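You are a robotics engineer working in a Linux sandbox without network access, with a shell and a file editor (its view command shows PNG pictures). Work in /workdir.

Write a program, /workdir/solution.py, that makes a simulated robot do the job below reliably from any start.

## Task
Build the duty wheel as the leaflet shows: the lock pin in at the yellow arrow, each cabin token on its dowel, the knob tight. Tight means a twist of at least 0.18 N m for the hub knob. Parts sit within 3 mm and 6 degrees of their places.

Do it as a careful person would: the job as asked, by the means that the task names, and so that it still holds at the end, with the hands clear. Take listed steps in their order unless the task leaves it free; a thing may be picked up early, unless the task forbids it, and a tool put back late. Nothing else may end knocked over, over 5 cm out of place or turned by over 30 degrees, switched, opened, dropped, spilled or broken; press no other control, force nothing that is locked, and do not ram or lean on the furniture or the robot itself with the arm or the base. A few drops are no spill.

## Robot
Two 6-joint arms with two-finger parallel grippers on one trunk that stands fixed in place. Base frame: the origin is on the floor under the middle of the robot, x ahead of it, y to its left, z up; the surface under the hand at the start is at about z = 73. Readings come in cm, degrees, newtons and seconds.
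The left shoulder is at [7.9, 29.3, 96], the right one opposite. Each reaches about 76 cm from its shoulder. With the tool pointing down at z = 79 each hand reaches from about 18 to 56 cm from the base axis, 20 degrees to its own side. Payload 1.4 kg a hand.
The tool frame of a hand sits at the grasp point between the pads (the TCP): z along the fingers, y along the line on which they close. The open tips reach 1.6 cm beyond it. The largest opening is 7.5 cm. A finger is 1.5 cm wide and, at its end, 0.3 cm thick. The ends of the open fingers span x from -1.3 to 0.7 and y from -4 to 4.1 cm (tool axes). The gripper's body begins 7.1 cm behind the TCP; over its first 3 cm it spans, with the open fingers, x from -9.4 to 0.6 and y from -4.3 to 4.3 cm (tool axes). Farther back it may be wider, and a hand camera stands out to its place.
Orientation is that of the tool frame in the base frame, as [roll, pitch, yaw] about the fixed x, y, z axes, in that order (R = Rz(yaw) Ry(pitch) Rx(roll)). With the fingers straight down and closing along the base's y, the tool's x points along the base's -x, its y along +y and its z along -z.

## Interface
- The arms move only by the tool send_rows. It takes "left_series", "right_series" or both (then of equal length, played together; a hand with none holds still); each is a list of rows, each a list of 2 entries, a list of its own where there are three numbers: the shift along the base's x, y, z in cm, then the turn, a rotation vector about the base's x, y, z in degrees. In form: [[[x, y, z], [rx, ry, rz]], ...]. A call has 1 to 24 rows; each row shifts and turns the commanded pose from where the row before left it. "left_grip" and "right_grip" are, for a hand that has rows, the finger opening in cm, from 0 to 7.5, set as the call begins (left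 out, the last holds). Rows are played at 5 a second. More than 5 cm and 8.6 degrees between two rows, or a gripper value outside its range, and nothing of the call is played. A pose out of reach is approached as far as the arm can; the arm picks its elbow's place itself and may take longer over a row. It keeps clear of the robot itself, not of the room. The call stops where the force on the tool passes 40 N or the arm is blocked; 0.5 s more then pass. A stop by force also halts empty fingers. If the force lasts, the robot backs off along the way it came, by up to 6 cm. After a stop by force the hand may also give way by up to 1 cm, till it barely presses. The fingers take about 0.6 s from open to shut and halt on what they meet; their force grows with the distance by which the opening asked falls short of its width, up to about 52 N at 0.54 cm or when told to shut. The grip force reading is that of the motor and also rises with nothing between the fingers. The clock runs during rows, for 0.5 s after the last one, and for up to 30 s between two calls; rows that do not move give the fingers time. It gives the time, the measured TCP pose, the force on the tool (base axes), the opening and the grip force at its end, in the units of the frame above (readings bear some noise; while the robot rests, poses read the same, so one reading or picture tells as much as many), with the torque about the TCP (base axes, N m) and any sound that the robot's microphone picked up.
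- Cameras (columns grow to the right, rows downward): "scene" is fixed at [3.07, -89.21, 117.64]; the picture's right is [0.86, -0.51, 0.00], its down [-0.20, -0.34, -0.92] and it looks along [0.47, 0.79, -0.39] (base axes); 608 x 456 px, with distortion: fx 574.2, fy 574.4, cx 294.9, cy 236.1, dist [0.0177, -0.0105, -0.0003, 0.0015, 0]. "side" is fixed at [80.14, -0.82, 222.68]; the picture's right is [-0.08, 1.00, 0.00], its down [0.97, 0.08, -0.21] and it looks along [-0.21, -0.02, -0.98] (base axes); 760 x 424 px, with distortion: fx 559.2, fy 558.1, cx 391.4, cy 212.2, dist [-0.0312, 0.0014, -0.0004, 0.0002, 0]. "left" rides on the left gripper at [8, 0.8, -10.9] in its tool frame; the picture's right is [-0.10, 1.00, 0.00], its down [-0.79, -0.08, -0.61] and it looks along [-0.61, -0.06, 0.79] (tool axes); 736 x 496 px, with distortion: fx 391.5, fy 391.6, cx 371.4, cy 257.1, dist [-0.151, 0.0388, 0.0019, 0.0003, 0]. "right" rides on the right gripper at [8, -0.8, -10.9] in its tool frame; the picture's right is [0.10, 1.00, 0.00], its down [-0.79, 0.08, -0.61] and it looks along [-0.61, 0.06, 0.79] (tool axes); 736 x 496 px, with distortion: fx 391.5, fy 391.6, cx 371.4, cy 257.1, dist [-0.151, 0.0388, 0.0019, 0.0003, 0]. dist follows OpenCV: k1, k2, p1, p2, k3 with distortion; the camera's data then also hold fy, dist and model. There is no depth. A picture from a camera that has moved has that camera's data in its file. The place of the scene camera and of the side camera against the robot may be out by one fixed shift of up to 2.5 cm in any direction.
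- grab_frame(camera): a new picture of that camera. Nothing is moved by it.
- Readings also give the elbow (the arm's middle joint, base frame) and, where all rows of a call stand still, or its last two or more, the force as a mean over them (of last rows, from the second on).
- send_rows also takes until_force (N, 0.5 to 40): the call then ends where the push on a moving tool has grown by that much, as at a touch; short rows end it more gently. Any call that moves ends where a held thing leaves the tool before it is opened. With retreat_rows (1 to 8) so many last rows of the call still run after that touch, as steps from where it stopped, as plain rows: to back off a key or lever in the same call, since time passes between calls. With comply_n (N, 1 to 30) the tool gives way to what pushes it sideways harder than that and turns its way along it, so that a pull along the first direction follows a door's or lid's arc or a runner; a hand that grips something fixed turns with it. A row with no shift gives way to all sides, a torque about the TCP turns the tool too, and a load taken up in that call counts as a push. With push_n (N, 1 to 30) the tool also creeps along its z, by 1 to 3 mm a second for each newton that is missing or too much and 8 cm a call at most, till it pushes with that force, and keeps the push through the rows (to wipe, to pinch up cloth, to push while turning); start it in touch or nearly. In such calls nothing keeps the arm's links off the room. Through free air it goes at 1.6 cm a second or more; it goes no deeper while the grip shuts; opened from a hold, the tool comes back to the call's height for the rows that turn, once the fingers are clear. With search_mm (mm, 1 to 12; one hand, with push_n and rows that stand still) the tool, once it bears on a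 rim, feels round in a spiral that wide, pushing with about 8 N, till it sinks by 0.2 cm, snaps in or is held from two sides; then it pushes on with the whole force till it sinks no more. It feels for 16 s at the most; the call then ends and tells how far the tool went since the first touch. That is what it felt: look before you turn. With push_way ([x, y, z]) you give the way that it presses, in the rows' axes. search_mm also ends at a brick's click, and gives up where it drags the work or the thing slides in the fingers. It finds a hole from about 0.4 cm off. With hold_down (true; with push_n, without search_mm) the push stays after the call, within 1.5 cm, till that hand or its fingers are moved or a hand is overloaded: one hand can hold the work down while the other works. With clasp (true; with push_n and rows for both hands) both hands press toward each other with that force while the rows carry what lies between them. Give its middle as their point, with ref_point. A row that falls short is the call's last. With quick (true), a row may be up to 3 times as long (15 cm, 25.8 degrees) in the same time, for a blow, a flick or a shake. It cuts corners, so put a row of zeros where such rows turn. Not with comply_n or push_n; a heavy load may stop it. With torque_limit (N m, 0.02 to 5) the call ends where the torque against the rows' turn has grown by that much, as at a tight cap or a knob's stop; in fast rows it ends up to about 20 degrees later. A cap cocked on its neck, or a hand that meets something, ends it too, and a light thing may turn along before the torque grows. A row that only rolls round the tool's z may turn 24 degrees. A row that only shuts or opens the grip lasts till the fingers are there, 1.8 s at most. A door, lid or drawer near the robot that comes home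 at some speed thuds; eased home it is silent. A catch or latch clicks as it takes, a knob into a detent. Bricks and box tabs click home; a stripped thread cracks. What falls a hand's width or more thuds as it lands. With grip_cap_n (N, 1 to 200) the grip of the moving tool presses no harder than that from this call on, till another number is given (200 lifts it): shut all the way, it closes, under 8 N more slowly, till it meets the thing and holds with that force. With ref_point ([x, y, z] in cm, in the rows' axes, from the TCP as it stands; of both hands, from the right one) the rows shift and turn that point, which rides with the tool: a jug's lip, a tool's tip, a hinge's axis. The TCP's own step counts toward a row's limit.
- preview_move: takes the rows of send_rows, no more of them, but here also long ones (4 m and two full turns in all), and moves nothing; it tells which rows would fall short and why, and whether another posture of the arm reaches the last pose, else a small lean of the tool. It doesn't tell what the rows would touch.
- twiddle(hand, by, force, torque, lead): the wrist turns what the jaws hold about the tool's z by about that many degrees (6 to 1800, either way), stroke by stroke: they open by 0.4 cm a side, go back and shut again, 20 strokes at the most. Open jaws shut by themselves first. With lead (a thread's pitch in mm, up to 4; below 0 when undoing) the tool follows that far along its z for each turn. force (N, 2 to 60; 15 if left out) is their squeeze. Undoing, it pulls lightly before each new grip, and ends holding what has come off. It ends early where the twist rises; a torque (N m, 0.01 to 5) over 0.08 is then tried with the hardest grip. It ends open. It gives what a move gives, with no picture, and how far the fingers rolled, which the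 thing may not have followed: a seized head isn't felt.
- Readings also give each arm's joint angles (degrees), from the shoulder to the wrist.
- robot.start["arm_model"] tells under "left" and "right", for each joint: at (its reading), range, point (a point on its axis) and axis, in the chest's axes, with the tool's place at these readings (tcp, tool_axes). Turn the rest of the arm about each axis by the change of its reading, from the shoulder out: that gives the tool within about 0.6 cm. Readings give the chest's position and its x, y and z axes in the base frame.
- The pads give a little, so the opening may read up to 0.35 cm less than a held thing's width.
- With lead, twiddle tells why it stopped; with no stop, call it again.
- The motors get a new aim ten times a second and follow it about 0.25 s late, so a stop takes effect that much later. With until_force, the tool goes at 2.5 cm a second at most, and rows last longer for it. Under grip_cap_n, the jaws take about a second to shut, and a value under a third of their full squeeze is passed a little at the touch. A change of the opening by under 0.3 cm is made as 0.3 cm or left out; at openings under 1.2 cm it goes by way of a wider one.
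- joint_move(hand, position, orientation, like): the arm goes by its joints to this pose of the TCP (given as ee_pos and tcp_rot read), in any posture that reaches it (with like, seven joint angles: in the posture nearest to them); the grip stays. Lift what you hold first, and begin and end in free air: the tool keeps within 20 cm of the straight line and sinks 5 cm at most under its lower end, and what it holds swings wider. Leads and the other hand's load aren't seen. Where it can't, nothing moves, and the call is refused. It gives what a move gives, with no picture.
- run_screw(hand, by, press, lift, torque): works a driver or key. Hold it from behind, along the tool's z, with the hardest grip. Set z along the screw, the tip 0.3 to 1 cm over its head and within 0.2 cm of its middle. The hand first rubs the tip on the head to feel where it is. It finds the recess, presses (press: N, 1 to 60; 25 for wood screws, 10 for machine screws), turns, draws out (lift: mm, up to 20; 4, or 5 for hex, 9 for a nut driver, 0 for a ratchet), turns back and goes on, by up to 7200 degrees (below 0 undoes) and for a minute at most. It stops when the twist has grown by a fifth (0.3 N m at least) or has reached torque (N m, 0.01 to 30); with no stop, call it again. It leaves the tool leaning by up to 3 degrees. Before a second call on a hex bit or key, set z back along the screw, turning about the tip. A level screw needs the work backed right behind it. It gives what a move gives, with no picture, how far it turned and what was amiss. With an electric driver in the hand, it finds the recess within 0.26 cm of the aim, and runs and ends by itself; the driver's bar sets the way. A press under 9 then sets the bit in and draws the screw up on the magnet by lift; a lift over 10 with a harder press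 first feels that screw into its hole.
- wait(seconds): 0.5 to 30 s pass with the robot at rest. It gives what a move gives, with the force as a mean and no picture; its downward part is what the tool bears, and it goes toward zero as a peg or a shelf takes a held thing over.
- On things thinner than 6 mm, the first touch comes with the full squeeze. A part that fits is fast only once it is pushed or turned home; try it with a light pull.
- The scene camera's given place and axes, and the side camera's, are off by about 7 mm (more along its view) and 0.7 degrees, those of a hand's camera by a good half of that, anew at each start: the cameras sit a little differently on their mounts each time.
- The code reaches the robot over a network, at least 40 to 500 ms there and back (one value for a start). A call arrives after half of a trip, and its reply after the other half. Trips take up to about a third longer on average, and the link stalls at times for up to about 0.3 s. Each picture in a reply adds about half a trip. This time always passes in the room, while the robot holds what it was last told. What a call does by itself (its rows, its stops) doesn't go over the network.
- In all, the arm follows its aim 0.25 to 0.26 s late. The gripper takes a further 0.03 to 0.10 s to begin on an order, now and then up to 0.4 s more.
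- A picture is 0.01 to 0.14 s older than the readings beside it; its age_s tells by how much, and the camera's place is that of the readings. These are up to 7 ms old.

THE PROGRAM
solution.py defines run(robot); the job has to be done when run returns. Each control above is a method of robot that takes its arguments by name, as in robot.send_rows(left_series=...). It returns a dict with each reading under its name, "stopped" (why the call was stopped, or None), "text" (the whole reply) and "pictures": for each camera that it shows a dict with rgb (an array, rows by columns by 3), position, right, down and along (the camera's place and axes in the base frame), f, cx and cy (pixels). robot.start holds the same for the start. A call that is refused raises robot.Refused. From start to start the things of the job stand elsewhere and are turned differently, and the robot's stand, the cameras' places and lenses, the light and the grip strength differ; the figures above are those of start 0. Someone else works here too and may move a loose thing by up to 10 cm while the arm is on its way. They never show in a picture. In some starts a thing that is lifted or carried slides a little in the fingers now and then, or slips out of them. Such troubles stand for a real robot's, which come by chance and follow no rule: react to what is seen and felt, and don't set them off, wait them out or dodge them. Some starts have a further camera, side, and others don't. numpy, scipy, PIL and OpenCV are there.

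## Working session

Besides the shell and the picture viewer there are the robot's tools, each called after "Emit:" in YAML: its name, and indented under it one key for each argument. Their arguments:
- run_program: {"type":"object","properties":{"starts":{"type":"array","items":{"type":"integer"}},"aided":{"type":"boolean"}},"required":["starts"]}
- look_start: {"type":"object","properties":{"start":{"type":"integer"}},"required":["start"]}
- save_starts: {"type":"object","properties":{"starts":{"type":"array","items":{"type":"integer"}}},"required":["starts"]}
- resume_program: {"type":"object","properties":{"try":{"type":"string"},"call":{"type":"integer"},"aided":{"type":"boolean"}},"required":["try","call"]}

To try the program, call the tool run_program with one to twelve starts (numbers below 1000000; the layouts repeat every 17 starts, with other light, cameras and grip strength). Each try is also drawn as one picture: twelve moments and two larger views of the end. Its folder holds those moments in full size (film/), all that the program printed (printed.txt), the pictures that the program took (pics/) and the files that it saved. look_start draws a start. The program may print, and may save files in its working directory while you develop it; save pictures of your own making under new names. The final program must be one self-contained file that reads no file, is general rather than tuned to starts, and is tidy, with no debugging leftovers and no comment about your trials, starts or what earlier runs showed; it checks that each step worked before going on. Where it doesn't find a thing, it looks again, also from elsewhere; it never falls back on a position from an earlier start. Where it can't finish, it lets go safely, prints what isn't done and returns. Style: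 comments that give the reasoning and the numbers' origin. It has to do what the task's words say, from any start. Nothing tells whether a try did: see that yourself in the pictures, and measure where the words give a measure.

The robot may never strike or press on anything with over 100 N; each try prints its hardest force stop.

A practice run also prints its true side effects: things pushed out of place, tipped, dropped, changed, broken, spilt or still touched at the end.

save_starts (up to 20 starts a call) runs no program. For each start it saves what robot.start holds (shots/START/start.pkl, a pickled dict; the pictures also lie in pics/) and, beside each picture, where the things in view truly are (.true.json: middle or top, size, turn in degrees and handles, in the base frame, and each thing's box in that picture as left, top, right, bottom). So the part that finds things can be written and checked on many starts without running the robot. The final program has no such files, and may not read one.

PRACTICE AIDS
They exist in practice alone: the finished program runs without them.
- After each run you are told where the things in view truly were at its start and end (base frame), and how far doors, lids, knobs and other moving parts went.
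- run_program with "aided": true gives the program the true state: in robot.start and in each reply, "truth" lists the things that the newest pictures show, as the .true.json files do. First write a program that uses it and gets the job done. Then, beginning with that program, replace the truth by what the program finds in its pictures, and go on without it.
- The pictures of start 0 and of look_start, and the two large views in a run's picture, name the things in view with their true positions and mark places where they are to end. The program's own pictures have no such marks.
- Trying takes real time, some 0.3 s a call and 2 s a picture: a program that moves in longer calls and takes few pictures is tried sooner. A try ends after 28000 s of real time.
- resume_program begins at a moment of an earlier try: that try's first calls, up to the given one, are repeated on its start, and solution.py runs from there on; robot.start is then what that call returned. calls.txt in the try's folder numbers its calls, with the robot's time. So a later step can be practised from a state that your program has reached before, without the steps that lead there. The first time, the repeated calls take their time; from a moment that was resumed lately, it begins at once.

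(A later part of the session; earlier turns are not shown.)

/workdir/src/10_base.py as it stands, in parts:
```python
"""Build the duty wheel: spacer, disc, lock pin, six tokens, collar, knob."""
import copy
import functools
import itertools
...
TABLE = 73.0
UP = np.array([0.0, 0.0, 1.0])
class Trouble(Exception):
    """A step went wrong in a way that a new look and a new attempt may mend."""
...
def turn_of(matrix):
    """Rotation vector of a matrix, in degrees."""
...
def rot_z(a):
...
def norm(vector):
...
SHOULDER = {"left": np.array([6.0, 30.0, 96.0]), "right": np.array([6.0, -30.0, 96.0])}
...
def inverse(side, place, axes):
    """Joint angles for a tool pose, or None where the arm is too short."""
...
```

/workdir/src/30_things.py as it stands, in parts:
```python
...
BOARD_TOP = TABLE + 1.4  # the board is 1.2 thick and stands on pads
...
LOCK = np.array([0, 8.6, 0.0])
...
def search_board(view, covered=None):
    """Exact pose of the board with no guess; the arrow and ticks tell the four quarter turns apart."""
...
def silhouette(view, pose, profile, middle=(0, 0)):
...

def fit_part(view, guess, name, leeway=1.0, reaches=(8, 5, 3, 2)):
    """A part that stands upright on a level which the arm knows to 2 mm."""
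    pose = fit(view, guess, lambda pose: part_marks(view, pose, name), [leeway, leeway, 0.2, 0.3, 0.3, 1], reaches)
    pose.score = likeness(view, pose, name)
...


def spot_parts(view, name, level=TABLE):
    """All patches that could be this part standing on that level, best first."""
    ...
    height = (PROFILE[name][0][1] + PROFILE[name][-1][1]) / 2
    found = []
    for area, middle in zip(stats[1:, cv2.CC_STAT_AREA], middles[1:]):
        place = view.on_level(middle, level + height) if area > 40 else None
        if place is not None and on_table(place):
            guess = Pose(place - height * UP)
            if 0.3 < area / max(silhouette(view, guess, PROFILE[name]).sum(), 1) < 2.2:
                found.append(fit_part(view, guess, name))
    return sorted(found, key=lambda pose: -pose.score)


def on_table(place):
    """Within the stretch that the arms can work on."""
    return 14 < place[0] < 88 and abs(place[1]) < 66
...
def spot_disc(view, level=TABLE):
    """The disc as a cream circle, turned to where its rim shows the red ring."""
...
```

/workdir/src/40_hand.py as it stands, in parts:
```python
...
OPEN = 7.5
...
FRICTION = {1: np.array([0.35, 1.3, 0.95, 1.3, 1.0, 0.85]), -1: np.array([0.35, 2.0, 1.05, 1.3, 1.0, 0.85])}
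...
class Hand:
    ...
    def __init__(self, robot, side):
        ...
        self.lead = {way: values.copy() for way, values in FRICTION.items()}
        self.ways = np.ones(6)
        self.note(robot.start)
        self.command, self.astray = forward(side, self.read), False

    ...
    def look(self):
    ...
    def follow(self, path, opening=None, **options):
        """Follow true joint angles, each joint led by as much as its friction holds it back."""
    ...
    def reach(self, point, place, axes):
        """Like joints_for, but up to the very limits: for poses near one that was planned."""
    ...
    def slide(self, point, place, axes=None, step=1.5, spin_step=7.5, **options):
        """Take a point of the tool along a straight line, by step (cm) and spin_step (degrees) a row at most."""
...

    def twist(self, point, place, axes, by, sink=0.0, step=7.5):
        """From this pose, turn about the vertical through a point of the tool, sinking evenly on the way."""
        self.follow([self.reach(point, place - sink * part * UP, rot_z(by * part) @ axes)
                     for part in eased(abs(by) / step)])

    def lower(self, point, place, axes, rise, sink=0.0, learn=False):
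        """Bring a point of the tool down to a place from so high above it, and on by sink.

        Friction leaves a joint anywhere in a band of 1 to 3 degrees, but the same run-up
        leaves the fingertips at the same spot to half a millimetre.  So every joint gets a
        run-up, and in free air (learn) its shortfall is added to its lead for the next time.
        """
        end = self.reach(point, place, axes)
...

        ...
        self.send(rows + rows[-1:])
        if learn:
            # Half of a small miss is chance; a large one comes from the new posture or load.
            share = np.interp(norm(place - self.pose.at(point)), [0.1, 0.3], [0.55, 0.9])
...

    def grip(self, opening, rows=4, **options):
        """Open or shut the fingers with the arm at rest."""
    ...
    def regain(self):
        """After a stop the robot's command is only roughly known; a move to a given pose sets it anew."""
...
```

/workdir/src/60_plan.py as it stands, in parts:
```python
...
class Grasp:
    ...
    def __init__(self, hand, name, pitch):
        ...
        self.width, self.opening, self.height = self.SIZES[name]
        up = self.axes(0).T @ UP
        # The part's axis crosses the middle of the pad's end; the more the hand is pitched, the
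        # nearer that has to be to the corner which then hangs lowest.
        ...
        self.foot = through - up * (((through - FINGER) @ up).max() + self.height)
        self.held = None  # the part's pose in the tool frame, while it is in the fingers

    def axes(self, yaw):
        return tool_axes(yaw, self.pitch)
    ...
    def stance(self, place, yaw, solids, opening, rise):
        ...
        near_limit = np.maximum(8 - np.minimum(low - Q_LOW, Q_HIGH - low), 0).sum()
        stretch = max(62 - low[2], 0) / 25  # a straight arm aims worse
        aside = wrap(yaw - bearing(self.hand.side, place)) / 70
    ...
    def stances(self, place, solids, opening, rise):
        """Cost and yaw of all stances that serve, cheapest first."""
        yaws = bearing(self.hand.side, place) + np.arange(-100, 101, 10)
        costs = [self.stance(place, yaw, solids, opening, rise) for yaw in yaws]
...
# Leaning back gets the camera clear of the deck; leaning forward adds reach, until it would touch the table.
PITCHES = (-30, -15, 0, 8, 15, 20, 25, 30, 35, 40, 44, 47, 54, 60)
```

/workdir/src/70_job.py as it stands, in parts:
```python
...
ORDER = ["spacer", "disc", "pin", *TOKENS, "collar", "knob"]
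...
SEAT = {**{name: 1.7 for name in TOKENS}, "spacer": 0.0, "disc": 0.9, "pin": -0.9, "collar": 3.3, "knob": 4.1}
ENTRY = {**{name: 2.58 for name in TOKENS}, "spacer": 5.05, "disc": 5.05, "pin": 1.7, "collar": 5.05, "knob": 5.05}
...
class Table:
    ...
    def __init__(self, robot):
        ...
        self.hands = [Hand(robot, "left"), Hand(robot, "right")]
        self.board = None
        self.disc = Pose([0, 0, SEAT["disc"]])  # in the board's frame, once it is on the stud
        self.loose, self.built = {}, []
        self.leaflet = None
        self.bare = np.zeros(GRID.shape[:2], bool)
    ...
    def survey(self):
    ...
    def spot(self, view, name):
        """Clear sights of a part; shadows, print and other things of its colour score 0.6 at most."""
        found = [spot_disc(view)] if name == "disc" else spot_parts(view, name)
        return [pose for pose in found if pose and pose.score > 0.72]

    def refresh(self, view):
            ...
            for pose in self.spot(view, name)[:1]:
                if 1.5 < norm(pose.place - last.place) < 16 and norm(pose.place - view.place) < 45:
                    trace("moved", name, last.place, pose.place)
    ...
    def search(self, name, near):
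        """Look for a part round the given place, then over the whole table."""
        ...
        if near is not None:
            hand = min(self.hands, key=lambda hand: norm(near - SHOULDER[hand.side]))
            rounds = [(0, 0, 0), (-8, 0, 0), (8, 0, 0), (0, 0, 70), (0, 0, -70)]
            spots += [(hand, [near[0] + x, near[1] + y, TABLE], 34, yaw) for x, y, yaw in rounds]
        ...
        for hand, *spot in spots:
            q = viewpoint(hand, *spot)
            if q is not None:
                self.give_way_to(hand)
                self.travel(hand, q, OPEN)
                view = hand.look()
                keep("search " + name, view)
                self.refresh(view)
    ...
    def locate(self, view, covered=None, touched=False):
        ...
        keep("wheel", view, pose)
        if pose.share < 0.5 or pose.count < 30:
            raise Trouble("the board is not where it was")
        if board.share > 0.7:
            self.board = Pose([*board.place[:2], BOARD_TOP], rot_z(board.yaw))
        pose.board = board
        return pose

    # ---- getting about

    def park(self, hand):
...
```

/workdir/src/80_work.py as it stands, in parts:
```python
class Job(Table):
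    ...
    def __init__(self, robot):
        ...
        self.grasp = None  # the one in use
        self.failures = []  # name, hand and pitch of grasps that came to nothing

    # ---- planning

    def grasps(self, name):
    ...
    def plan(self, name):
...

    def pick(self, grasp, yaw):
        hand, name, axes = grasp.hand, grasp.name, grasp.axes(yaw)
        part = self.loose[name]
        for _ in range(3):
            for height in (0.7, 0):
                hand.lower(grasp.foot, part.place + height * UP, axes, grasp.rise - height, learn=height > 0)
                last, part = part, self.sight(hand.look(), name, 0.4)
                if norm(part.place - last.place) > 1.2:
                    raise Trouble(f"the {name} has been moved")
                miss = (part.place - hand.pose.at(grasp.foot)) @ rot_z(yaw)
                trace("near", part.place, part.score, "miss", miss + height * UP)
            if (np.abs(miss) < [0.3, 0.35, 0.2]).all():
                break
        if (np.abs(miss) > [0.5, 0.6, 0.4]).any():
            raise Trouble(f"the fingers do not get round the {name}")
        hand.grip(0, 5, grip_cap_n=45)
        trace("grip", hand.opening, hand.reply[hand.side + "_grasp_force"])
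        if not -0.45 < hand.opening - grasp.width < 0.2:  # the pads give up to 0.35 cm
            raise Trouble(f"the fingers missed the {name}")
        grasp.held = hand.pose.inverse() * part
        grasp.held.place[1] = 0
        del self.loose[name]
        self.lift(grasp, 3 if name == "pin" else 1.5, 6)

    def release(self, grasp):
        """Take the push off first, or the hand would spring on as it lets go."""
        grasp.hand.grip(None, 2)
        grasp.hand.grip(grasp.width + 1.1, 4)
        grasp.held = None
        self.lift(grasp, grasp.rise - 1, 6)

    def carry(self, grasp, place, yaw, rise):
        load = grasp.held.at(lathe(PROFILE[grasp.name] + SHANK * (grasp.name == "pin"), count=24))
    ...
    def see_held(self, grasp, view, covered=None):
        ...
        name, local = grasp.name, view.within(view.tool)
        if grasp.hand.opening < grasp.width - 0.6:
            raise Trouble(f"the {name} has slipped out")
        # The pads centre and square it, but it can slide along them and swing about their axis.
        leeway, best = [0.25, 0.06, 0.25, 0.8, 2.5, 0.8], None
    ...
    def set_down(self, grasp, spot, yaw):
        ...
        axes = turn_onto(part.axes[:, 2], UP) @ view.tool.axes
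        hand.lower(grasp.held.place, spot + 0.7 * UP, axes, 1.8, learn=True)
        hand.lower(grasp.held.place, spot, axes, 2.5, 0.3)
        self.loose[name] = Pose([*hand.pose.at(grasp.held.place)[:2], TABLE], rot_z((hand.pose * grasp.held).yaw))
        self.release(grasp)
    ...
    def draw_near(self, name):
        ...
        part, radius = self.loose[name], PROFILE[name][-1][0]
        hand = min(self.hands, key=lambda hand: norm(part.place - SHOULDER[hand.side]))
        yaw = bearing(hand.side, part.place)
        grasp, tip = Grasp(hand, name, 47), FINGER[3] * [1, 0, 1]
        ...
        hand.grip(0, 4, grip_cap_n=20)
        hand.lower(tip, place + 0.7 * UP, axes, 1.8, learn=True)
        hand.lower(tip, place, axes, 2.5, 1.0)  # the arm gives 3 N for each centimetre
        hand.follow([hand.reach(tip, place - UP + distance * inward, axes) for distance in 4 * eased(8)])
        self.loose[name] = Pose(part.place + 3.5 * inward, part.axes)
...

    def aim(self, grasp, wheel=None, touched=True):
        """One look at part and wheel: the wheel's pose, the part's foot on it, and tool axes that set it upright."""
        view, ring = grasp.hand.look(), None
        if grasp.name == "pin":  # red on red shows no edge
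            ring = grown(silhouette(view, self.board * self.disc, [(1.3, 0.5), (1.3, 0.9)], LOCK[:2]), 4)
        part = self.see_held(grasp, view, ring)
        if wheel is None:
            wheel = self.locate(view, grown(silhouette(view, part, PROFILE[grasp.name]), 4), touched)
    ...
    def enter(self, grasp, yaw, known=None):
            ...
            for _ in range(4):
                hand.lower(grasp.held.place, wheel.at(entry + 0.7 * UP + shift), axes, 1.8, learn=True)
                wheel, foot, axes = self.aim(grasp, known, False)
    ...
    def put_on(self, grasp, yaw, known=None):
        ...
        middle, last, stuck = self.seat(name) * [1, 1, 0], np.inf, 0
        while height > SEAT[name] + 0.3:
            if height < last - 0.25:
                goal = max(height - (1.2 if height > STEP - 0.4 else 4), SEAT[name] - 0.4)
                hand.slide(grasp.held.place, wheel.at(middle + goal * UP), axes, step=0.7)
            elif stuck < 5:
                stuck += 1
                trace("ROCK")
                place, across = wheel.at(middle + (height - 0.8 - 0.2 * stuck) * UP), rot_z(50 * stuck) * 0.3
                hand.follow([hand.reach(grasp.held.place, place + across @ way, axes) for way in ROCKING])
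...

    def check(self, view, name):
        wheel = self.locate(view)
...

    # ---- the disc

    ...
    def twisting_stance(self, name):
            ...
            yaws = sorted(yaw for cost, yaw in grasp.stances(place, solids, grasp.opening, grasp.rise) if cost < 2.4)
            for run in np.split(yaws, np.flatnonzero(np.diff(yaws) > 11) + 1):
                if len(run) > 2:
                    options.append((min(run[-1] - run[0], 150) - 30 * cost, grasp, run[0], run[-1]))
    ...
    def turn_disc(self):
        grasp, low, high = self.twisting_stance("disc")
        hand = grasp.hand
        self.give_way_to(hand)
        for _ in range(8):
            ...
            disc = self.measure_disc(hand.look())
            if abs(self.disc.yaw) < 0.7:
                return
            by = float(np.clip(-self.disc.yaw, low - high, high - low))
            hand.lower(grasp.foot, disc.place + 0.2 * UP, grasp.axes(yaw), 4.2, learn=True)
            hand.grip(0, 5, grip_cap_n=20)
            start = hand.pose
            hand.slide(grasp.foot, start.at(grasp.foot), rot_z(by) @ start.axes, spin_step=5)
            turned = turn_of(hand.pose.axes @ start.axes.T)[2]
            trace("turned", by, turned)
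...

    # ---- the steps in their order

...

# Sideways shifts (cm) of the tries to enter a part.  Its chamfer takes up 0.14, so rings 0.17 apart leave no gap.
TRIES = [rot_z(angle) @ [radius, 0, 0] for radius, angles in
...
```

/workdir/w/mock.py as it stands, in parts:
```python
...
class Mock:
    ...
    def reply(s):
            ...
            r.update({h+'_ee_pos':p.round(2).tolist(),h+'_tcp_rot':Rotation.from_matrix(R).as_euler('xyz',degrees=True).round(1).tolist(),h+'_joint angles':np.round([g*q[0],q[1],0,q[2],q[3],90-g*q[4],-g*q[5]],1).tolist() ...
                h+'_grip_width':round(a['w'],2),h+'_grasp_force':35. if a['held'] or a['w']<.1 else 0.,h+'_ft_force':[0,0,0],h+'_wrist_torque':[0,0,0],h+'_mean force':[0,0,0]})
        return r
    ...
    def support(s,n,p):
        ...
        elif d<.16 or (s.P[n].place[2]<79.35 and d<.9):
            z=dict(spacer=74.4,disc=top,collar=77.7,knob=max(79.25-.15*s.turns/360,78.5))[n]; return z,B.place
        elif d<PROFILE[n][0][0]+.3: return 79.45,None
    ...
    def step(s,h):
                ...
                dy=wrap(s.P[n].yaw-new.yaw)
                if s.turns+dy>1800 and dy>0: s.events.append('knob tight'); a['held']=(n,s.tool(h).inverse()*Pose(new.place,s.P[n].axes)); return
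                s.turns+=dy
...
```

View /workdir/runs/025_start11/pics/000_side.png

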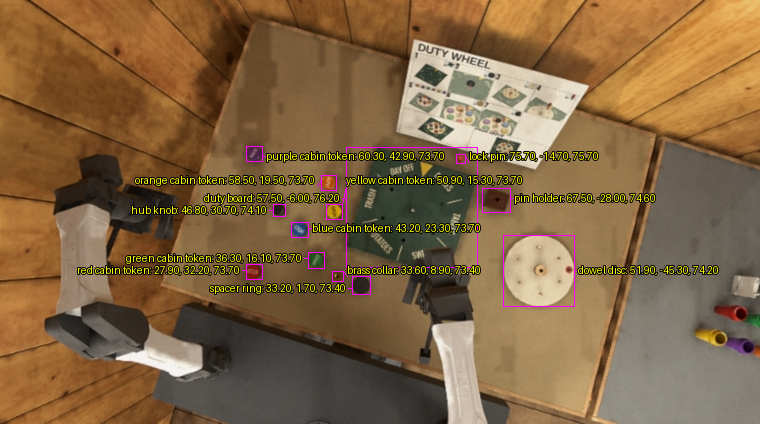

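```bash
cd /workdir && python - <<'EOF'
p='src/40_hand.py'; s=open(p).read()
a=s.index('        if learn:\n'); b=s.index('    def grip(')
s=s[:a]+'''        self.goal = end, point, place

    def learn(self):
        """Add what each joint fell short in the last lower(), if that ended in free air, to its lead."""
        end, point, place = self.goal
        # Half of a small miss is chance; a large one comes from the new posture or load.
        share = np.interp(norm(place - self.pose.at(point)), [0.1, 0.3], [0.55, 0.9])
        for way in (1, -1):
            lead = self.lead[way] + (self.ways == way) * way * share * (end - self.q)
            self.lead[way] = np.clip(lead, FRICTION[way] - 1.3, FRICTION[way] + 1.3)

    def rehearse(self, point, place, axes):
        """Come down as if to this place, but stop 0.7 cm over it and learn from that."""
        self.lower(point, place + 0.7 * UP, axes, 1.8)
        self.learn()

'''+s[b:]
s=s.replace('rise, sink=0.0, learn=False):','rise, sink=0.0):').replace('''leaves the fingertips at the same spot to half a millimetre.  So every joint gets a
        run-up, and in free air (learn) its shortfall is added to its lead for the next time.
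''','''leaves the fingertips at the same spot to half a millimetre.  So every joint gets one.
''').replace("        self.ways = np.ones(6)\n","        self.ways, self.goal = np.ones(6), None\n")
open(p,'w').write(s)

p='src/60_plan.py'; s=open(p).read()
s=s.replace('''        up = self.axes(0).T @ UP
''','''        if pitch > 50 and name == "pin":  # the camera then hangs below the fingertips
            self.height += 0.6
        up = self.axes(0).T @ UP
''')
s=s.replace("stretch = max(62 - low[2], 0) / 25","stretch = max(62 - low[2], 0) / 20")
s=s.replace("yaws = bearing(self.hand.side, place) + np.arange(-100, 101, 10)","yaws = bearing(self.hand.side, place) + np.r_[-100:101:10, -15:16:10]")
s=s.replace("40, 44, 47, 54, 60)","40, 44, 47, 50, 54, 57, 60, 63)")
s=s.replace("        self.held = None  # the part's pose in the tool frame, while it is in the fingers\n","        self.held = None  # the part's pose in the tool frame, while it is in the fingers\n        self.origin = None  # where and at what yaw it was picked up\n")
open(p,'w').write(s)

p='src/70_job.py'; s=open(p).read()
s=s.replace('''        found = [spot_disc(view)] if name == "disc" else spot_parts(view, name)
        return [pose for pose in found if pose and pose.score > 0.72]
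''','''        found = []
        for level in (TABLE, BOARD_TOP, BOARD_TOP + SEAT["blue"])[:3 if name in self.dropped else 1]:
            poses = [spot_disc(view, level)] if name == "disc" else spot_parts(view, name, level)
            found += [pose for pose in poses if pose and pose.score > 0.72 and self.level_at(pose.place) == level]
        return sorted(found, key=lambda pose: -pose.score)

    def level_at(self, place):
        across = self.board.local(place)[:2]
        if "disc" in self.built and norm(across) < 10:
            return BOARD_TOP + SEAT["blue"]
        return BOARD_TOP if np.abs(across).max() < 15 else TABLE
''')
s=s.replace("        self.loose, self.built = {}, []\n","        self.loose, self.built, self.dropped = {}, [], set()\n")
s=s.replace("if 1.5 < norm(pose.place - last.place) < 16","if 2 < norm((pose.place - last.place)[:2]) < 16")
s=s.replace('''    # ---- getting about
''','''    def overlook(self, hand, place, distance, yaw=0.0):
        """A view of a place from a comfortable distance; None if this hand cannot get one."""
        q = viewpoint(hand, place, distance, yaw)
        if q is None:
            return None
        self.give_way_to(hand)
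        self.travel(hand, q)
        return hand.look()

    def find_wheel(self):
        """Look for the board anew, from farther off."""
        for distance, yaw in ((36, 0), (34, 50), (34, -50), (44, 0)):
            for hand in self.nearest_first(self.board.place):
                view = self.overlook(hand, self.board.place, distance, yaw)
                pose = view and search_board(view, None if "disc" not in self.built else view.mask("cream"))
                if pose and pose.count > 100:
                    self.board = Pose([*pose.place[:2], BOARD_TOP], rot_z(pose.yaw))
                    return
        raise Trouble("the board is nowhere to be seen")

    # ---- getting about

    def nearest_first(self, place):
        return sorted(self.hands, key=lambda hand: norm(place - SHOULDER[hand.side]))
''')
s=s.replace('''            hand = min(self.hands, key=lambda hand: norm(near - SHOULDER[hand.side]))
''','''            hand = self.nearest_first(near)[0]
''')
s=s.replace('''            q = viewpoint(hand, *spot)
            if q is not None:
                self.give_way_to(hand)
                self.travel(hand, q, OPEN)
                view = hand.look()
                keep("search " + name, view)''','''            view = self.overlook(hand, *spot)
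            if view:
                keep("search " + name, view)''')
s=s.replace('''        if pose.share < 0.5 or pose.count < 30:
            raise Trouble("the board is not where it was")''','''        if pose.share < 0.5 or pose.count < 30:
            self.lost = True
            raise Trouble("the board is not where it was")''')
s=s.replace("        self.board = None\n","        self.board, self.lost = None, False\n")
s=s.replace('''rot_z(pose.yaw))
                    return
''','''rot_z(pose.yaw))
                    self.lost = False
                    return
''')
s=s.replace("        pose.board = board\n","")
open(p,'w').write(s)

p='src/80_work.py'; s=open(p).read()
s=s.replace("        self.failures = []  # name, hand and pitch of grasps that came to nothing\n","        self.failures = []  # name, hand and pitch of grasps that came to nothing\n        self.near = None  # where the part in work was last\n        self.aligned = self.tight = False\n")
a=s.index('    def pick('); b=s.index('    def release(')
s=s[:a]+'''    def pick(self, grasp, yaw):
        hand, name, axes = grasp.hand, grasp.name, grasp.axes(yaw)
        part = self.loose[name]
        for height, slack in ((0.7, 0), (0, 1), (0, 1), (0, 1), (0, 1.3), (0, 1.3), (0, 1.7), (0, 2.2)):
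            hand.lower(grasp.foot, part.place + height * UP, axes, grasp.rise - height)
            last, part = part, self.sight(hand.look(), name, 0.4)
            if norm(part.place - last.place) > 1.2:
                raise Trouble(f"the {name} has been moved")
            miss = (part.place - hand.pose.at(grasp.foot)) @ rot_z(yaw)
            trace("near", part.place, part.score, "miss", miss + height * UP, "J3 %.0f" % hand.q[2])
            if (np.abs(miss) < slack * np.array([0.22, 0.3, 0.17])).all():
                break
            if height or -0.6 < miss[2] < grasp.height - 0.05:  # the tips touch neither table nor part
                hand.learn()
        else:
            raise Trouble(f"the fingers do not get round the {name}")
        hand.grip(0, 5, grip_cap_n=45)
        trace("grip", hand.opening, hand.reply[hand.side + "_grasp_force"])
        if not -0.45 < hand.opening - grasp.width < 0.2:  # the pads give up to 0.35 cm
            raise Trouble(f"the fingers missed the {name}")
        grasp.held, grasp.origin = hand.pose.inverse() * part, (part.place, yaw)
        grasp.held.place[1] = 0
        del self.loose[name]
        self.lift(grasp, 3 if name == "pin" else 1.5, 6)
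        self.feel(grasp)

    def feel(self, grasp):
        """The fingers go on closing when a part has slipped out of them."""
        if grasp.hand.opening < grasp.width - 0.6:
            raise Trouble(f"the {grasp.name} has slipped out")

'''+s[b:]
s=s.replace('''        if grasp.hand.opening < grasp.width - 0.6:
            raise Trouble(f"the {name} has slipped out")
        # The pads''','''        self.feel(grasp)
        # The pads''')
s=s.replace("        hand.lower(grasp.held.place, spot + 0.7 * UP, axes, 1.8, learn=True)\n","        hand.rehearse(grasp.held.place, spot, axes)\n")
s=s.replace("Pose([*hand.pose.at(grasp.held.place)[:2], TABLE], rot_z","Pose([*hand.pose.at(grasp.held.place)[:2], spot[2]], rot_z")
s=s.replace("        hand.lower(tip, place + 0.7 * UP, axes, 1.8, learn=True)\n","        hand.rehearse(tip, place, axes)\n")
s=s.replace("hand.lower(grasp.held.place, wheel.at(entry + 0.7 * UP + shift), axes, 1.8, learn=True)","hand.rehearse(grasp.held.place, wheel.at(entry + shift), axes)")
s=s.replace("        hand = min(self.hands, key=lambda hand: norm(part.place - SHOULDER[hand.side]))\n","        hand = self.nearest_first(part.place)[0]\n")
s=s.replace("axes, 2.5, 1.0)\n            foot = self.aim","axes, 2.5, 0.7 if name == \"knob\" else 1.0)\n            foot = self.aim")
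s=s.replace("        while height > SEAT[name] + 0.3:\n","        while height > SEAT[name] + 0.3 and name != \"knob\":\n").replace("elif stuck < 5:","elif stuck < 8:").replace("(height - 0.8 - 0.2 * stuck)","(height - 0.8 - 0.12 * stuck)")
s=s.replace('''        if grasp.name == "pin":  # red on red shows no edge
            ring = grown(silhouette(view, self.board * self.disc, [(1.3, 0.5), (1.3, 0.9)], LOCK[:2]), 4)
        part = self.see_held(grasp, view, ring)
''','''        part = self.see_held(grasp, view, self.red_ring(view, grasp.name))
''').replace("        view, ring = grasp.hand.look(), None\n","        view = grasp.hand.look()\n")
s=s.replace('''    def aim(self''','''    def red_ring(self, view, name):
        """The stretch of the picture where the red pin shows no edge against the disc's red ring."""
        if name == "pin":
            return grown(silhouette(view, self.board * self.disc, [(1.3, 0.5), (1.3, 0.9)], LOCK[:2]), 4)
        return None

    def aim(self''')
a=s.index('    def check('); b=s.index('    # ---- the disc')
s=s[:a]+'''    def seated(self, view, name):
        """Whether the view shows the part in its place; the knob may be anywhere along its thread."""
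        wheel = self.locate(view)
        seat = self.seat(name) + (0.7 * UP if name == "knob" and not self.tight else 0)
        part = fit_part(view, wheel * Pose(seat), name, 0.3, covered=self.red_ring(view, name))
        keep(f"done {part.score:.2f}", view, part)
        miss = wheel.local(part.place) - seat
        trace("done", name, miss, part.score, part.share, "ray", (part.place - view.place) / norm(part.place - view.place))
        return part.score > 0.5 and norm(miss[:2]) < 0.3 and abs(miss[2]) < 0.3

    def check(self, hand, name):
        """Confirm a part that was just let go; if in doubt, look again from elsewhere."""
        if self.seated(hand.look(), name):
            return
        for yaw in (0, 50, -50):
            view = self.overlook(hand, self.board.at(self.seat(name)), 24, yaw)
            if view and self.seated(view, name):
                return
        self.built.remove(name)
        self.dropped.add(name)
        raise Trouble(f"the {name} did not stay in its place")

'''+s[b:]
s=s.replace('''        grasp, low, high = self.twisting_stance("disc")
        hand = grasp.hand
''','''        grasp, low, high = self.twisting_stance("disc")
        self.grasp, hand = grasp, grasp.hand
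''').replace('''            if abs(self.disc.yaw) < 0.7:
                return
''','''            self.aligned = abs(self.disc.yaw) < 0.7
            if self.aligned:
                return
''').replace('''            hand.lower(grasp.foot, disc.place + 0.2 * UP, grasp.axes(yaw), 4.2, learn=True)
''','''            hand.lower(grasp.foot, disc.place + 0.2 * UP, grasp.axes(yaw), 4.2)
            hand.learn()
''').replace('''            hand.slide(grasp.foot, start.at(grasp.foot), rot_z(by) @ start.axes, spin_step=5)
''','''            hand.twist(grasp.foot, start.at(grasp.foot), start.axes, by, step=5)
''')
s=s.replace("np.split(yaws, np.flatnonzero(np.diff(yaws) > 11) + 1):\n                if len(run) > 2:","np.split(yaws, np.flatnonzero(np.diff(yaws) > 11) + 1):\n                if len(run) > 4:")
a=s.index('    # ---- the steps in their order'); b=s.index('# Sideways shifts')
s=s[:a]+'''    # ---- the knob

    def see_knob(self, hand, height):
        """The knob's foot and its height over the board, from between the open fingers."""
        view = hand.look()
        wheel = self.locate(view)
        knob = fit_part(view, wheel * Pose(height * UP), "knob", 0.3)
        knob.share = max(knob.share, 0)
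        keep(f"knob {knob.score:.2f}", view, knob)
        foot = wheel.local(knob.place)
        trace("knob", foot, knob.score, knob.share, "board", self.board.place, self.board.yaw)
        if knob.share < 0.5 or norm(foot[:2]) > 0.5:
            self.check(hand, "knob")
            raise Trouble("the knob was lost from sight")
        return wheel.at(foot[2] * UP), foot[2]

    def screw_knob(self):
        """Run the knob down its thread stroke by stroke, then tighten it.

        The grip serves as a slip clutch.  At 8 N it lets go at some 0.15 N m, far too little to turn
        the board along; at 28 N it passes 0.4 N m, twice what is asked.
        """
        grasp, low, high = self.twisting_stance("knob")
        self.grasp, hand = grasp, grasp.hand
        stroke, middle = min(high - low, 180), (low + high) / 2
        point = grasp.foot - 0.25 * grasp.axes(0).T @ UP  # a little higher than for carrying, well clear of the hub
        first = grasp.axes(middle + stroke / 2)
        trace("screw", hand.side, grasp.pitch, low, high)
        self.give_way_to(hand)
        self.travel(hand, self.above(grasp, point, self.board.at(4.8 * UP), first, 4.5), 5.4, but="knob")
        place, height = self.see_knob(hand, self.knob_height)
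        hand.lower(point, place, first, 3.2)
        # What the hand misses by at the start of a stroke, and what it is forced aside by in its course.
        lead, drift = np.zeros(3), np.zeros(3)
        for _ in range(int(3600 / stroke)):  # the knob needs six turns
            place, self.knob_height = self.see_knob(hand, self.knob_height)
            miss = place - hand.pose.at(point)
            trace("   miss", miss)
            if norm(miss) > 0.7:
                hand.lower(point, place, first, 3.2)
                continue
            lead += 0.5 * miss
            hand.grip(0, 4, grip_cap_n=8)
            if abs(hand.opening - grasp.width) > 0.3:
                raise Trouble("the fingers missed the knob")
            sink = THREAD * stroke / 360 * UP
            hand.twist(point, place, first, -stroke, drift - sink)
            drift += 0.5 * (hand.pose.at(point) - place - drift) * [1, 1, 0]
            trace("   stroke", drift, "F", hand.reply[hand.side + "_ft_force"], "T", hand.reply[hand.side + "_wrist_torque"], hand.reply[hand.side + "_grasp_force"])
            hand.grip(5.4, 2)
            self.knob_height -= sink[2] * (self.knob_height > SEAT["knob"])
            if self.knob_height > SEAT["knob"] + 0.1:
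                hand.twist(point, place + drift, rot_z(-stroke) @ first, stroke, lead - drift - sink)
            elif self.tighten(grasp, point, place + drift / 2, grasp.axes(middle + 15)):
                self.tight = True
                self.release(grasp)
                return self.check(hand, "knob")
            else:
                hand.twist(point, place + drift / 2, grasp.axes(middle - 5), stroke / 2 + 5, lead - drift / 2 - sink)
        raise Trouble("the knob does not come tight")

    def tighten(self, grasp, point, place, axes):
        """A short turn with a firm grip; True if the twist then shows that the knob is tight."""
        hand = grasp.hand
        start = hand.pose
        hand.twist(point, start.at(point), start.axes, turn_of(axes @ start.axes.T)[2], place - start.at(point))
        hand.grip(0, 6, grip_cap_n=28)
        for turned, by in ((0, -20), (-20, -10)):  # the twist rises by 0.02 N m a degree
            hand.twist(point, place, rot_z(turned) @ axes, by, step=2.5)
            twist = hand.reply[hand.side + "_wrist_torque"][2]
            trace("   TWIST", hand.reply[hand.side + "_wrist_torque"], "lag", turn_of(hand.pose.axes @ (rot_z(turned + by) @ axes).T), hand.reply[hand.side + "_grasp_force"])
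            if twist < 0.22 and not turned:  # friction alone reads up to 0.1
                break
        if twist < 0.3:
            hand.grip(5.4, 3)
        return twist >= 0.3

    # ---- the steps in their order

    def add(self, name):
        """Take the part one step toward its seat."""
        if name not in self.loose:
            self.search(name, self.near)
        self.near = self.loose[name].place
        route, spot = self.plan(name)
        if route is None:
            trace("=====", name, "DRAG")
            return self.draw_near(name)
        cost, grasp, take_yaw, put_yaw = route
        self.grasp, hand, known = grasp, grasp.hand, None
        trace("=====", name, cost, hand.side, grasp.pitch, take_yaw, put_yaw, spot)
        if name == "disc" and spot is None:
            # The disc will hide the board from this hand's camera, so the way down is tried without it.
            self.give_way_to(hand)
            place = self.board.at(ENTRY[name] * UP)
            self.travel(hand, self.above(grasp, grasp.foot, place, grasp.axes(put_yaw), 2.7), grasp.opening)
            hand.rehearse(grasp.foot, place, grasp.axes(put_yaw))
            known = self.locate(hand.look())
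        if not self.approach(grasp, take_yaw, grasp.opening):
            return
        self.pick(grasp, take_yaw)
        if spot is not None:
            return self.set_down(grasp, spot, put_yaw)
        turned = self.put_on(grasp, put_yaw, known)
        self.built.append(name)
        self.knob_height = 4.8
        if name == "disc":
            self.disc = Pose(SEAT[name] * UP, rot_z(turned))
            self.measure_disc(hand.look())
        else:
            self.check(hand, name)

    def recover(self):
        """Get the hand clear and empty after a step has gone wrong."""
        grasp, self.grasp = self.grasp, None
        if grasp is not None:
            hand, name = grasp.hand, grasp.name
            self.failures.append((name, hand.side, grasp.pitch))
            self.aligned &= name != "pin"
            holding = grasp.held is not None and hand.opening > grasp.width - 0.6
            if not holding:
                if grasp.held is not None:
                    self.near, grasp.held = hand.pose.at(grasp.foot), None
                    self.dropped.add(name)
                hand.grip(grasp.opening)
            foot = hand.pose.at(grasp.foot)
            on_stud = norm(self.board.local(foot)[:2]) < 3
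            self.lift(grasp, max(BOARD_TOP + 5.5 - foot[2], 0.5) if on_stud else 3, 5)
            if holding:
                self.grasp = grasp
                self.set_down(grasp, *grasp.origin)
        for hand in self.hands:
            if hand.astray:
                self.park(hand)
                hand.regain()
        if self.lost:
            self.find_wheel()

    def next_step(self):
        """What the leaflet asks for next, in words and as a call; None when the wheel is built."""
        for name in ORDER:
            if name == "pin" and name not in self.built and not self.aligned:
                return "turn the red hole to the arrow", self.turn_disc
            if name not in self.built:
                return f"put on the {name}", functools.partial(self.add, name)
        return None if self.tight else ("tighten the knob", self.screw_knob)

    def build(self):
        attempts, mend = collections.Counter(), False
        while step := self.next_step():
            words, action = step
            attempts[words] += 1
            if attempts[words] > 9:
                raise Trouble(f"nine attempts to {words} have failed")
            try:
                if mend:
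                    self.recover()
                mend, self.grasp = False, None
                checkpoint(self, f"{words.split()[-1]}{attempts[words]}")
                action()
            except Trouble as trouble:
                trace("TROUBLE", trouble)
                mend = True


THREAD = 0.125  # the knob sinks by so many cm a turn
'''+s[b:]
s=s.replace("        knob.share = max(knob.share, 0)\n","").replace("        self.aligned = self.tight = False\n","        self.aligned = self.tight = False\n        self.knob_height = None\n")
open(p,'w').write(s)

p='src/40_hand.py'; s=open(p).read()
s=s.replace('''by, sink=0.0, step=7.5):
        """From this pose, turn about the vertical through a point of the tool, sinking evenly on the way."""
        self.follow([self.reach(point, place - sink * part * UP, rot_z(by * part) @ axes)''','''by, shift=0.0, step=7.5):
        """From this pose, turn about the vertical through a point of the tool, shifting evenly on the way."""
        self.follow([self.reach(point, place + shift * part, rot_z(by * part) @ axes)''')
open(p,'w').write(s)
p='src/30_things.py'; s=open(p).read()
s=s.replace("reaches=(8, 5, 3, 2)):","reaches=(8, 5, 3, 2), covered=None):").replace("[leeway, leeway, 0.2, 0.3, 0.3, 1], reaches)","[leeway, leeway, 0.2, 0.3, 0.3, 1], reaches, covered)")
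open(p,'w').write(s)
p='src/10_base.py'; s=open(p).read()
s=s.replace('import copy\n','import collections\nimport copy\n'); open(p,'w').write(s)
p='w/mock.py'; s=open(p).read()
s=s.replace("s.events.append('knob tight');","s.events.append('knob tight'); s.T=.45;").replace("h+'_wrist_torque':[0,0,0]","h+'_wrist_torque':[0,0,getattr(s,'T',0)]").replace("s.turns+dy>1800","s.turns+dy>2000").replace("max(79.25-.15*s.turns/360,78.5)","max(79.2-.125*s.turns/360,78.5)")
open(p,'w').write(s)
EOF
cat > w/e4.py <<'EOF'


@guarded
def run(robot):
    job=Job(robot); job.survey()
    trace({n:p.place for n,p in job.loose.items()})
    try: job.build()
    except Trouble as e: trace('GIVE UP',e); print('GIVE UP',e); return
    for hand in job.hands: job.park(hand)
    trace('FINISHED')
EOF
w/build.sh w/e4.py && python w/mock.py 7 11 && sed -n '/screw/,$p' /tmp/mock/7/trace.txt | tail -22 | cut -c1-150; grep -E '=====|TROUBLE|CRASH' /tmp/mock/11/trace.txt
```

```text
7 t=802 not placed: [] events {'knob tight': 35} real 43s
GIVE UP nine attempts to put on the collar have failed
11 t=1201 not placed: ['collar', 'knob'] events {} real 62s
[339 674s]    miss [-0.02  0.01 -0.01]
[342 683s]    stroke [ 0.03 -0.05  0.  ] F [0, 0, 0] T [0, 0, 0] 35.00
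[346 692s] knob [-0.03 -0.03  4.42] 0.98 0.98 board [47.61  5.14 74.4 ] -1.02
[346 692s]    miss [0.01 0.01 0.03]
[349 701s]    stroke [ 0.03 -0.07  0.  ] F [0, 0, 0] T [0, 0, 0] 35.00
[353 709s] knob [-0.03 -0.04  4.36] 0.99 0.99 board [47.61  5.13 74.4 ] -1.01
[353 709s]    miss [ 0.02 -0.04  0.06]
[356 718s]    stroke [ 0.03 -0.08  0.  ] F [0, 0, 0] T [0, 0, 0] 35.00
[360 727s] knob [-0.03 -0.03  4.3 ] 0.98 0.98 board [47.61  5.13 74.4 ] -0.97
[360 727s]    miss [-0.01  0.   -0.07]
[363 736s]    stroke [ 0.02 -0.08  0.  ] F [0, 0, 0] T [0, 0, 0] 35.00
[367 745s] knob [-0.02 -0.04  4.24] 0.98 0.98 board [47.61  5.13 74.4 ] -1.00
[367 745s]    miss [-0.03  0.04 -0.05]
[370 753s]    stroke [ 0.02 -0.09  0.  ] F [0, 0, 0] T [0, 0, 0] 35.00
[374 764s]    TWIST [0, 0, 0] lag [-0.02 -0.08  0.01] 35.00
[377 770s] knob [-0.04 -0.05  4.19] 0.96 0.96 board [47.62  5.12 74.4 ] -0.98
[377 770s]    miss [-0.   -0.01  0.02]
[380 779s]    stroke [ 0.03 -0.1   0.  ] F [0, 0, 0] T [0, 0, 0.45] 35.00
[384 790s]    TWIST [0, 0, 0.45] lag [ 0.08  0.04 -0.03] 35.00
[385 792s]    TWIST [0, 0, 0.45] lag [0.01 0.06 0.  ] 35.00
[389 798s] done knob [-0.04  0.05  0.09] 0.99 0.99 ray [ 0.29 -0.37 -0.88]
[390 802s] FINISHED
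[50 93s] ===== spacer 1.71 right 25 49.45 25.16 None
[72 132s] ===== disc 1.05 right 25 -33.17 35.18 None
[107 195s] ===== pin 3.52 right 57 17.47 61.96 None
[127 230s] ===== blue 2.02 right 44 55.27 20.03 None
[145 266s] ===== yellow 1.87 right 44 35.36 18.85 None
[163 300s] ===== red 2.02 right 50 70.82 24.53 None
[181 335s] ===== green 1.13 right 25 56.86 31.01 None
[199 368s] ===== purple 1.47 left 30 13.34 -29.72 None
[218 406s] ===== orange 2.02 left 50 -11.31 -29.78 None
[236 438s] ===== collar 0.98 right 25 54.96 25.10 None
[249 468s] TROUBLE a place is out of reach
[258 486s] ===== collar 1.00 right 30 54.82 25.17 None
[276 519s] TROUBLE a place is out of reach
[285 537s] ===== collar 1.17 right 35 54.81 25.17 None
[341 639s] TROUBLE the collar did not stay in its place
[387 736s] TROUBLE the collar is nowhere to be seen
[431 829s] TROUBLE the collar is nowhere to be seen
[475 922s] TROUBLE the collar is nowhere to be seen
[519 1015s] TROUBLE the collar is nowhere to be seen
[563 1108s] TROUBLE the collar is nowhere to be seen
[607 1201s] TROUBLE the collar is nowhere to be seen
```

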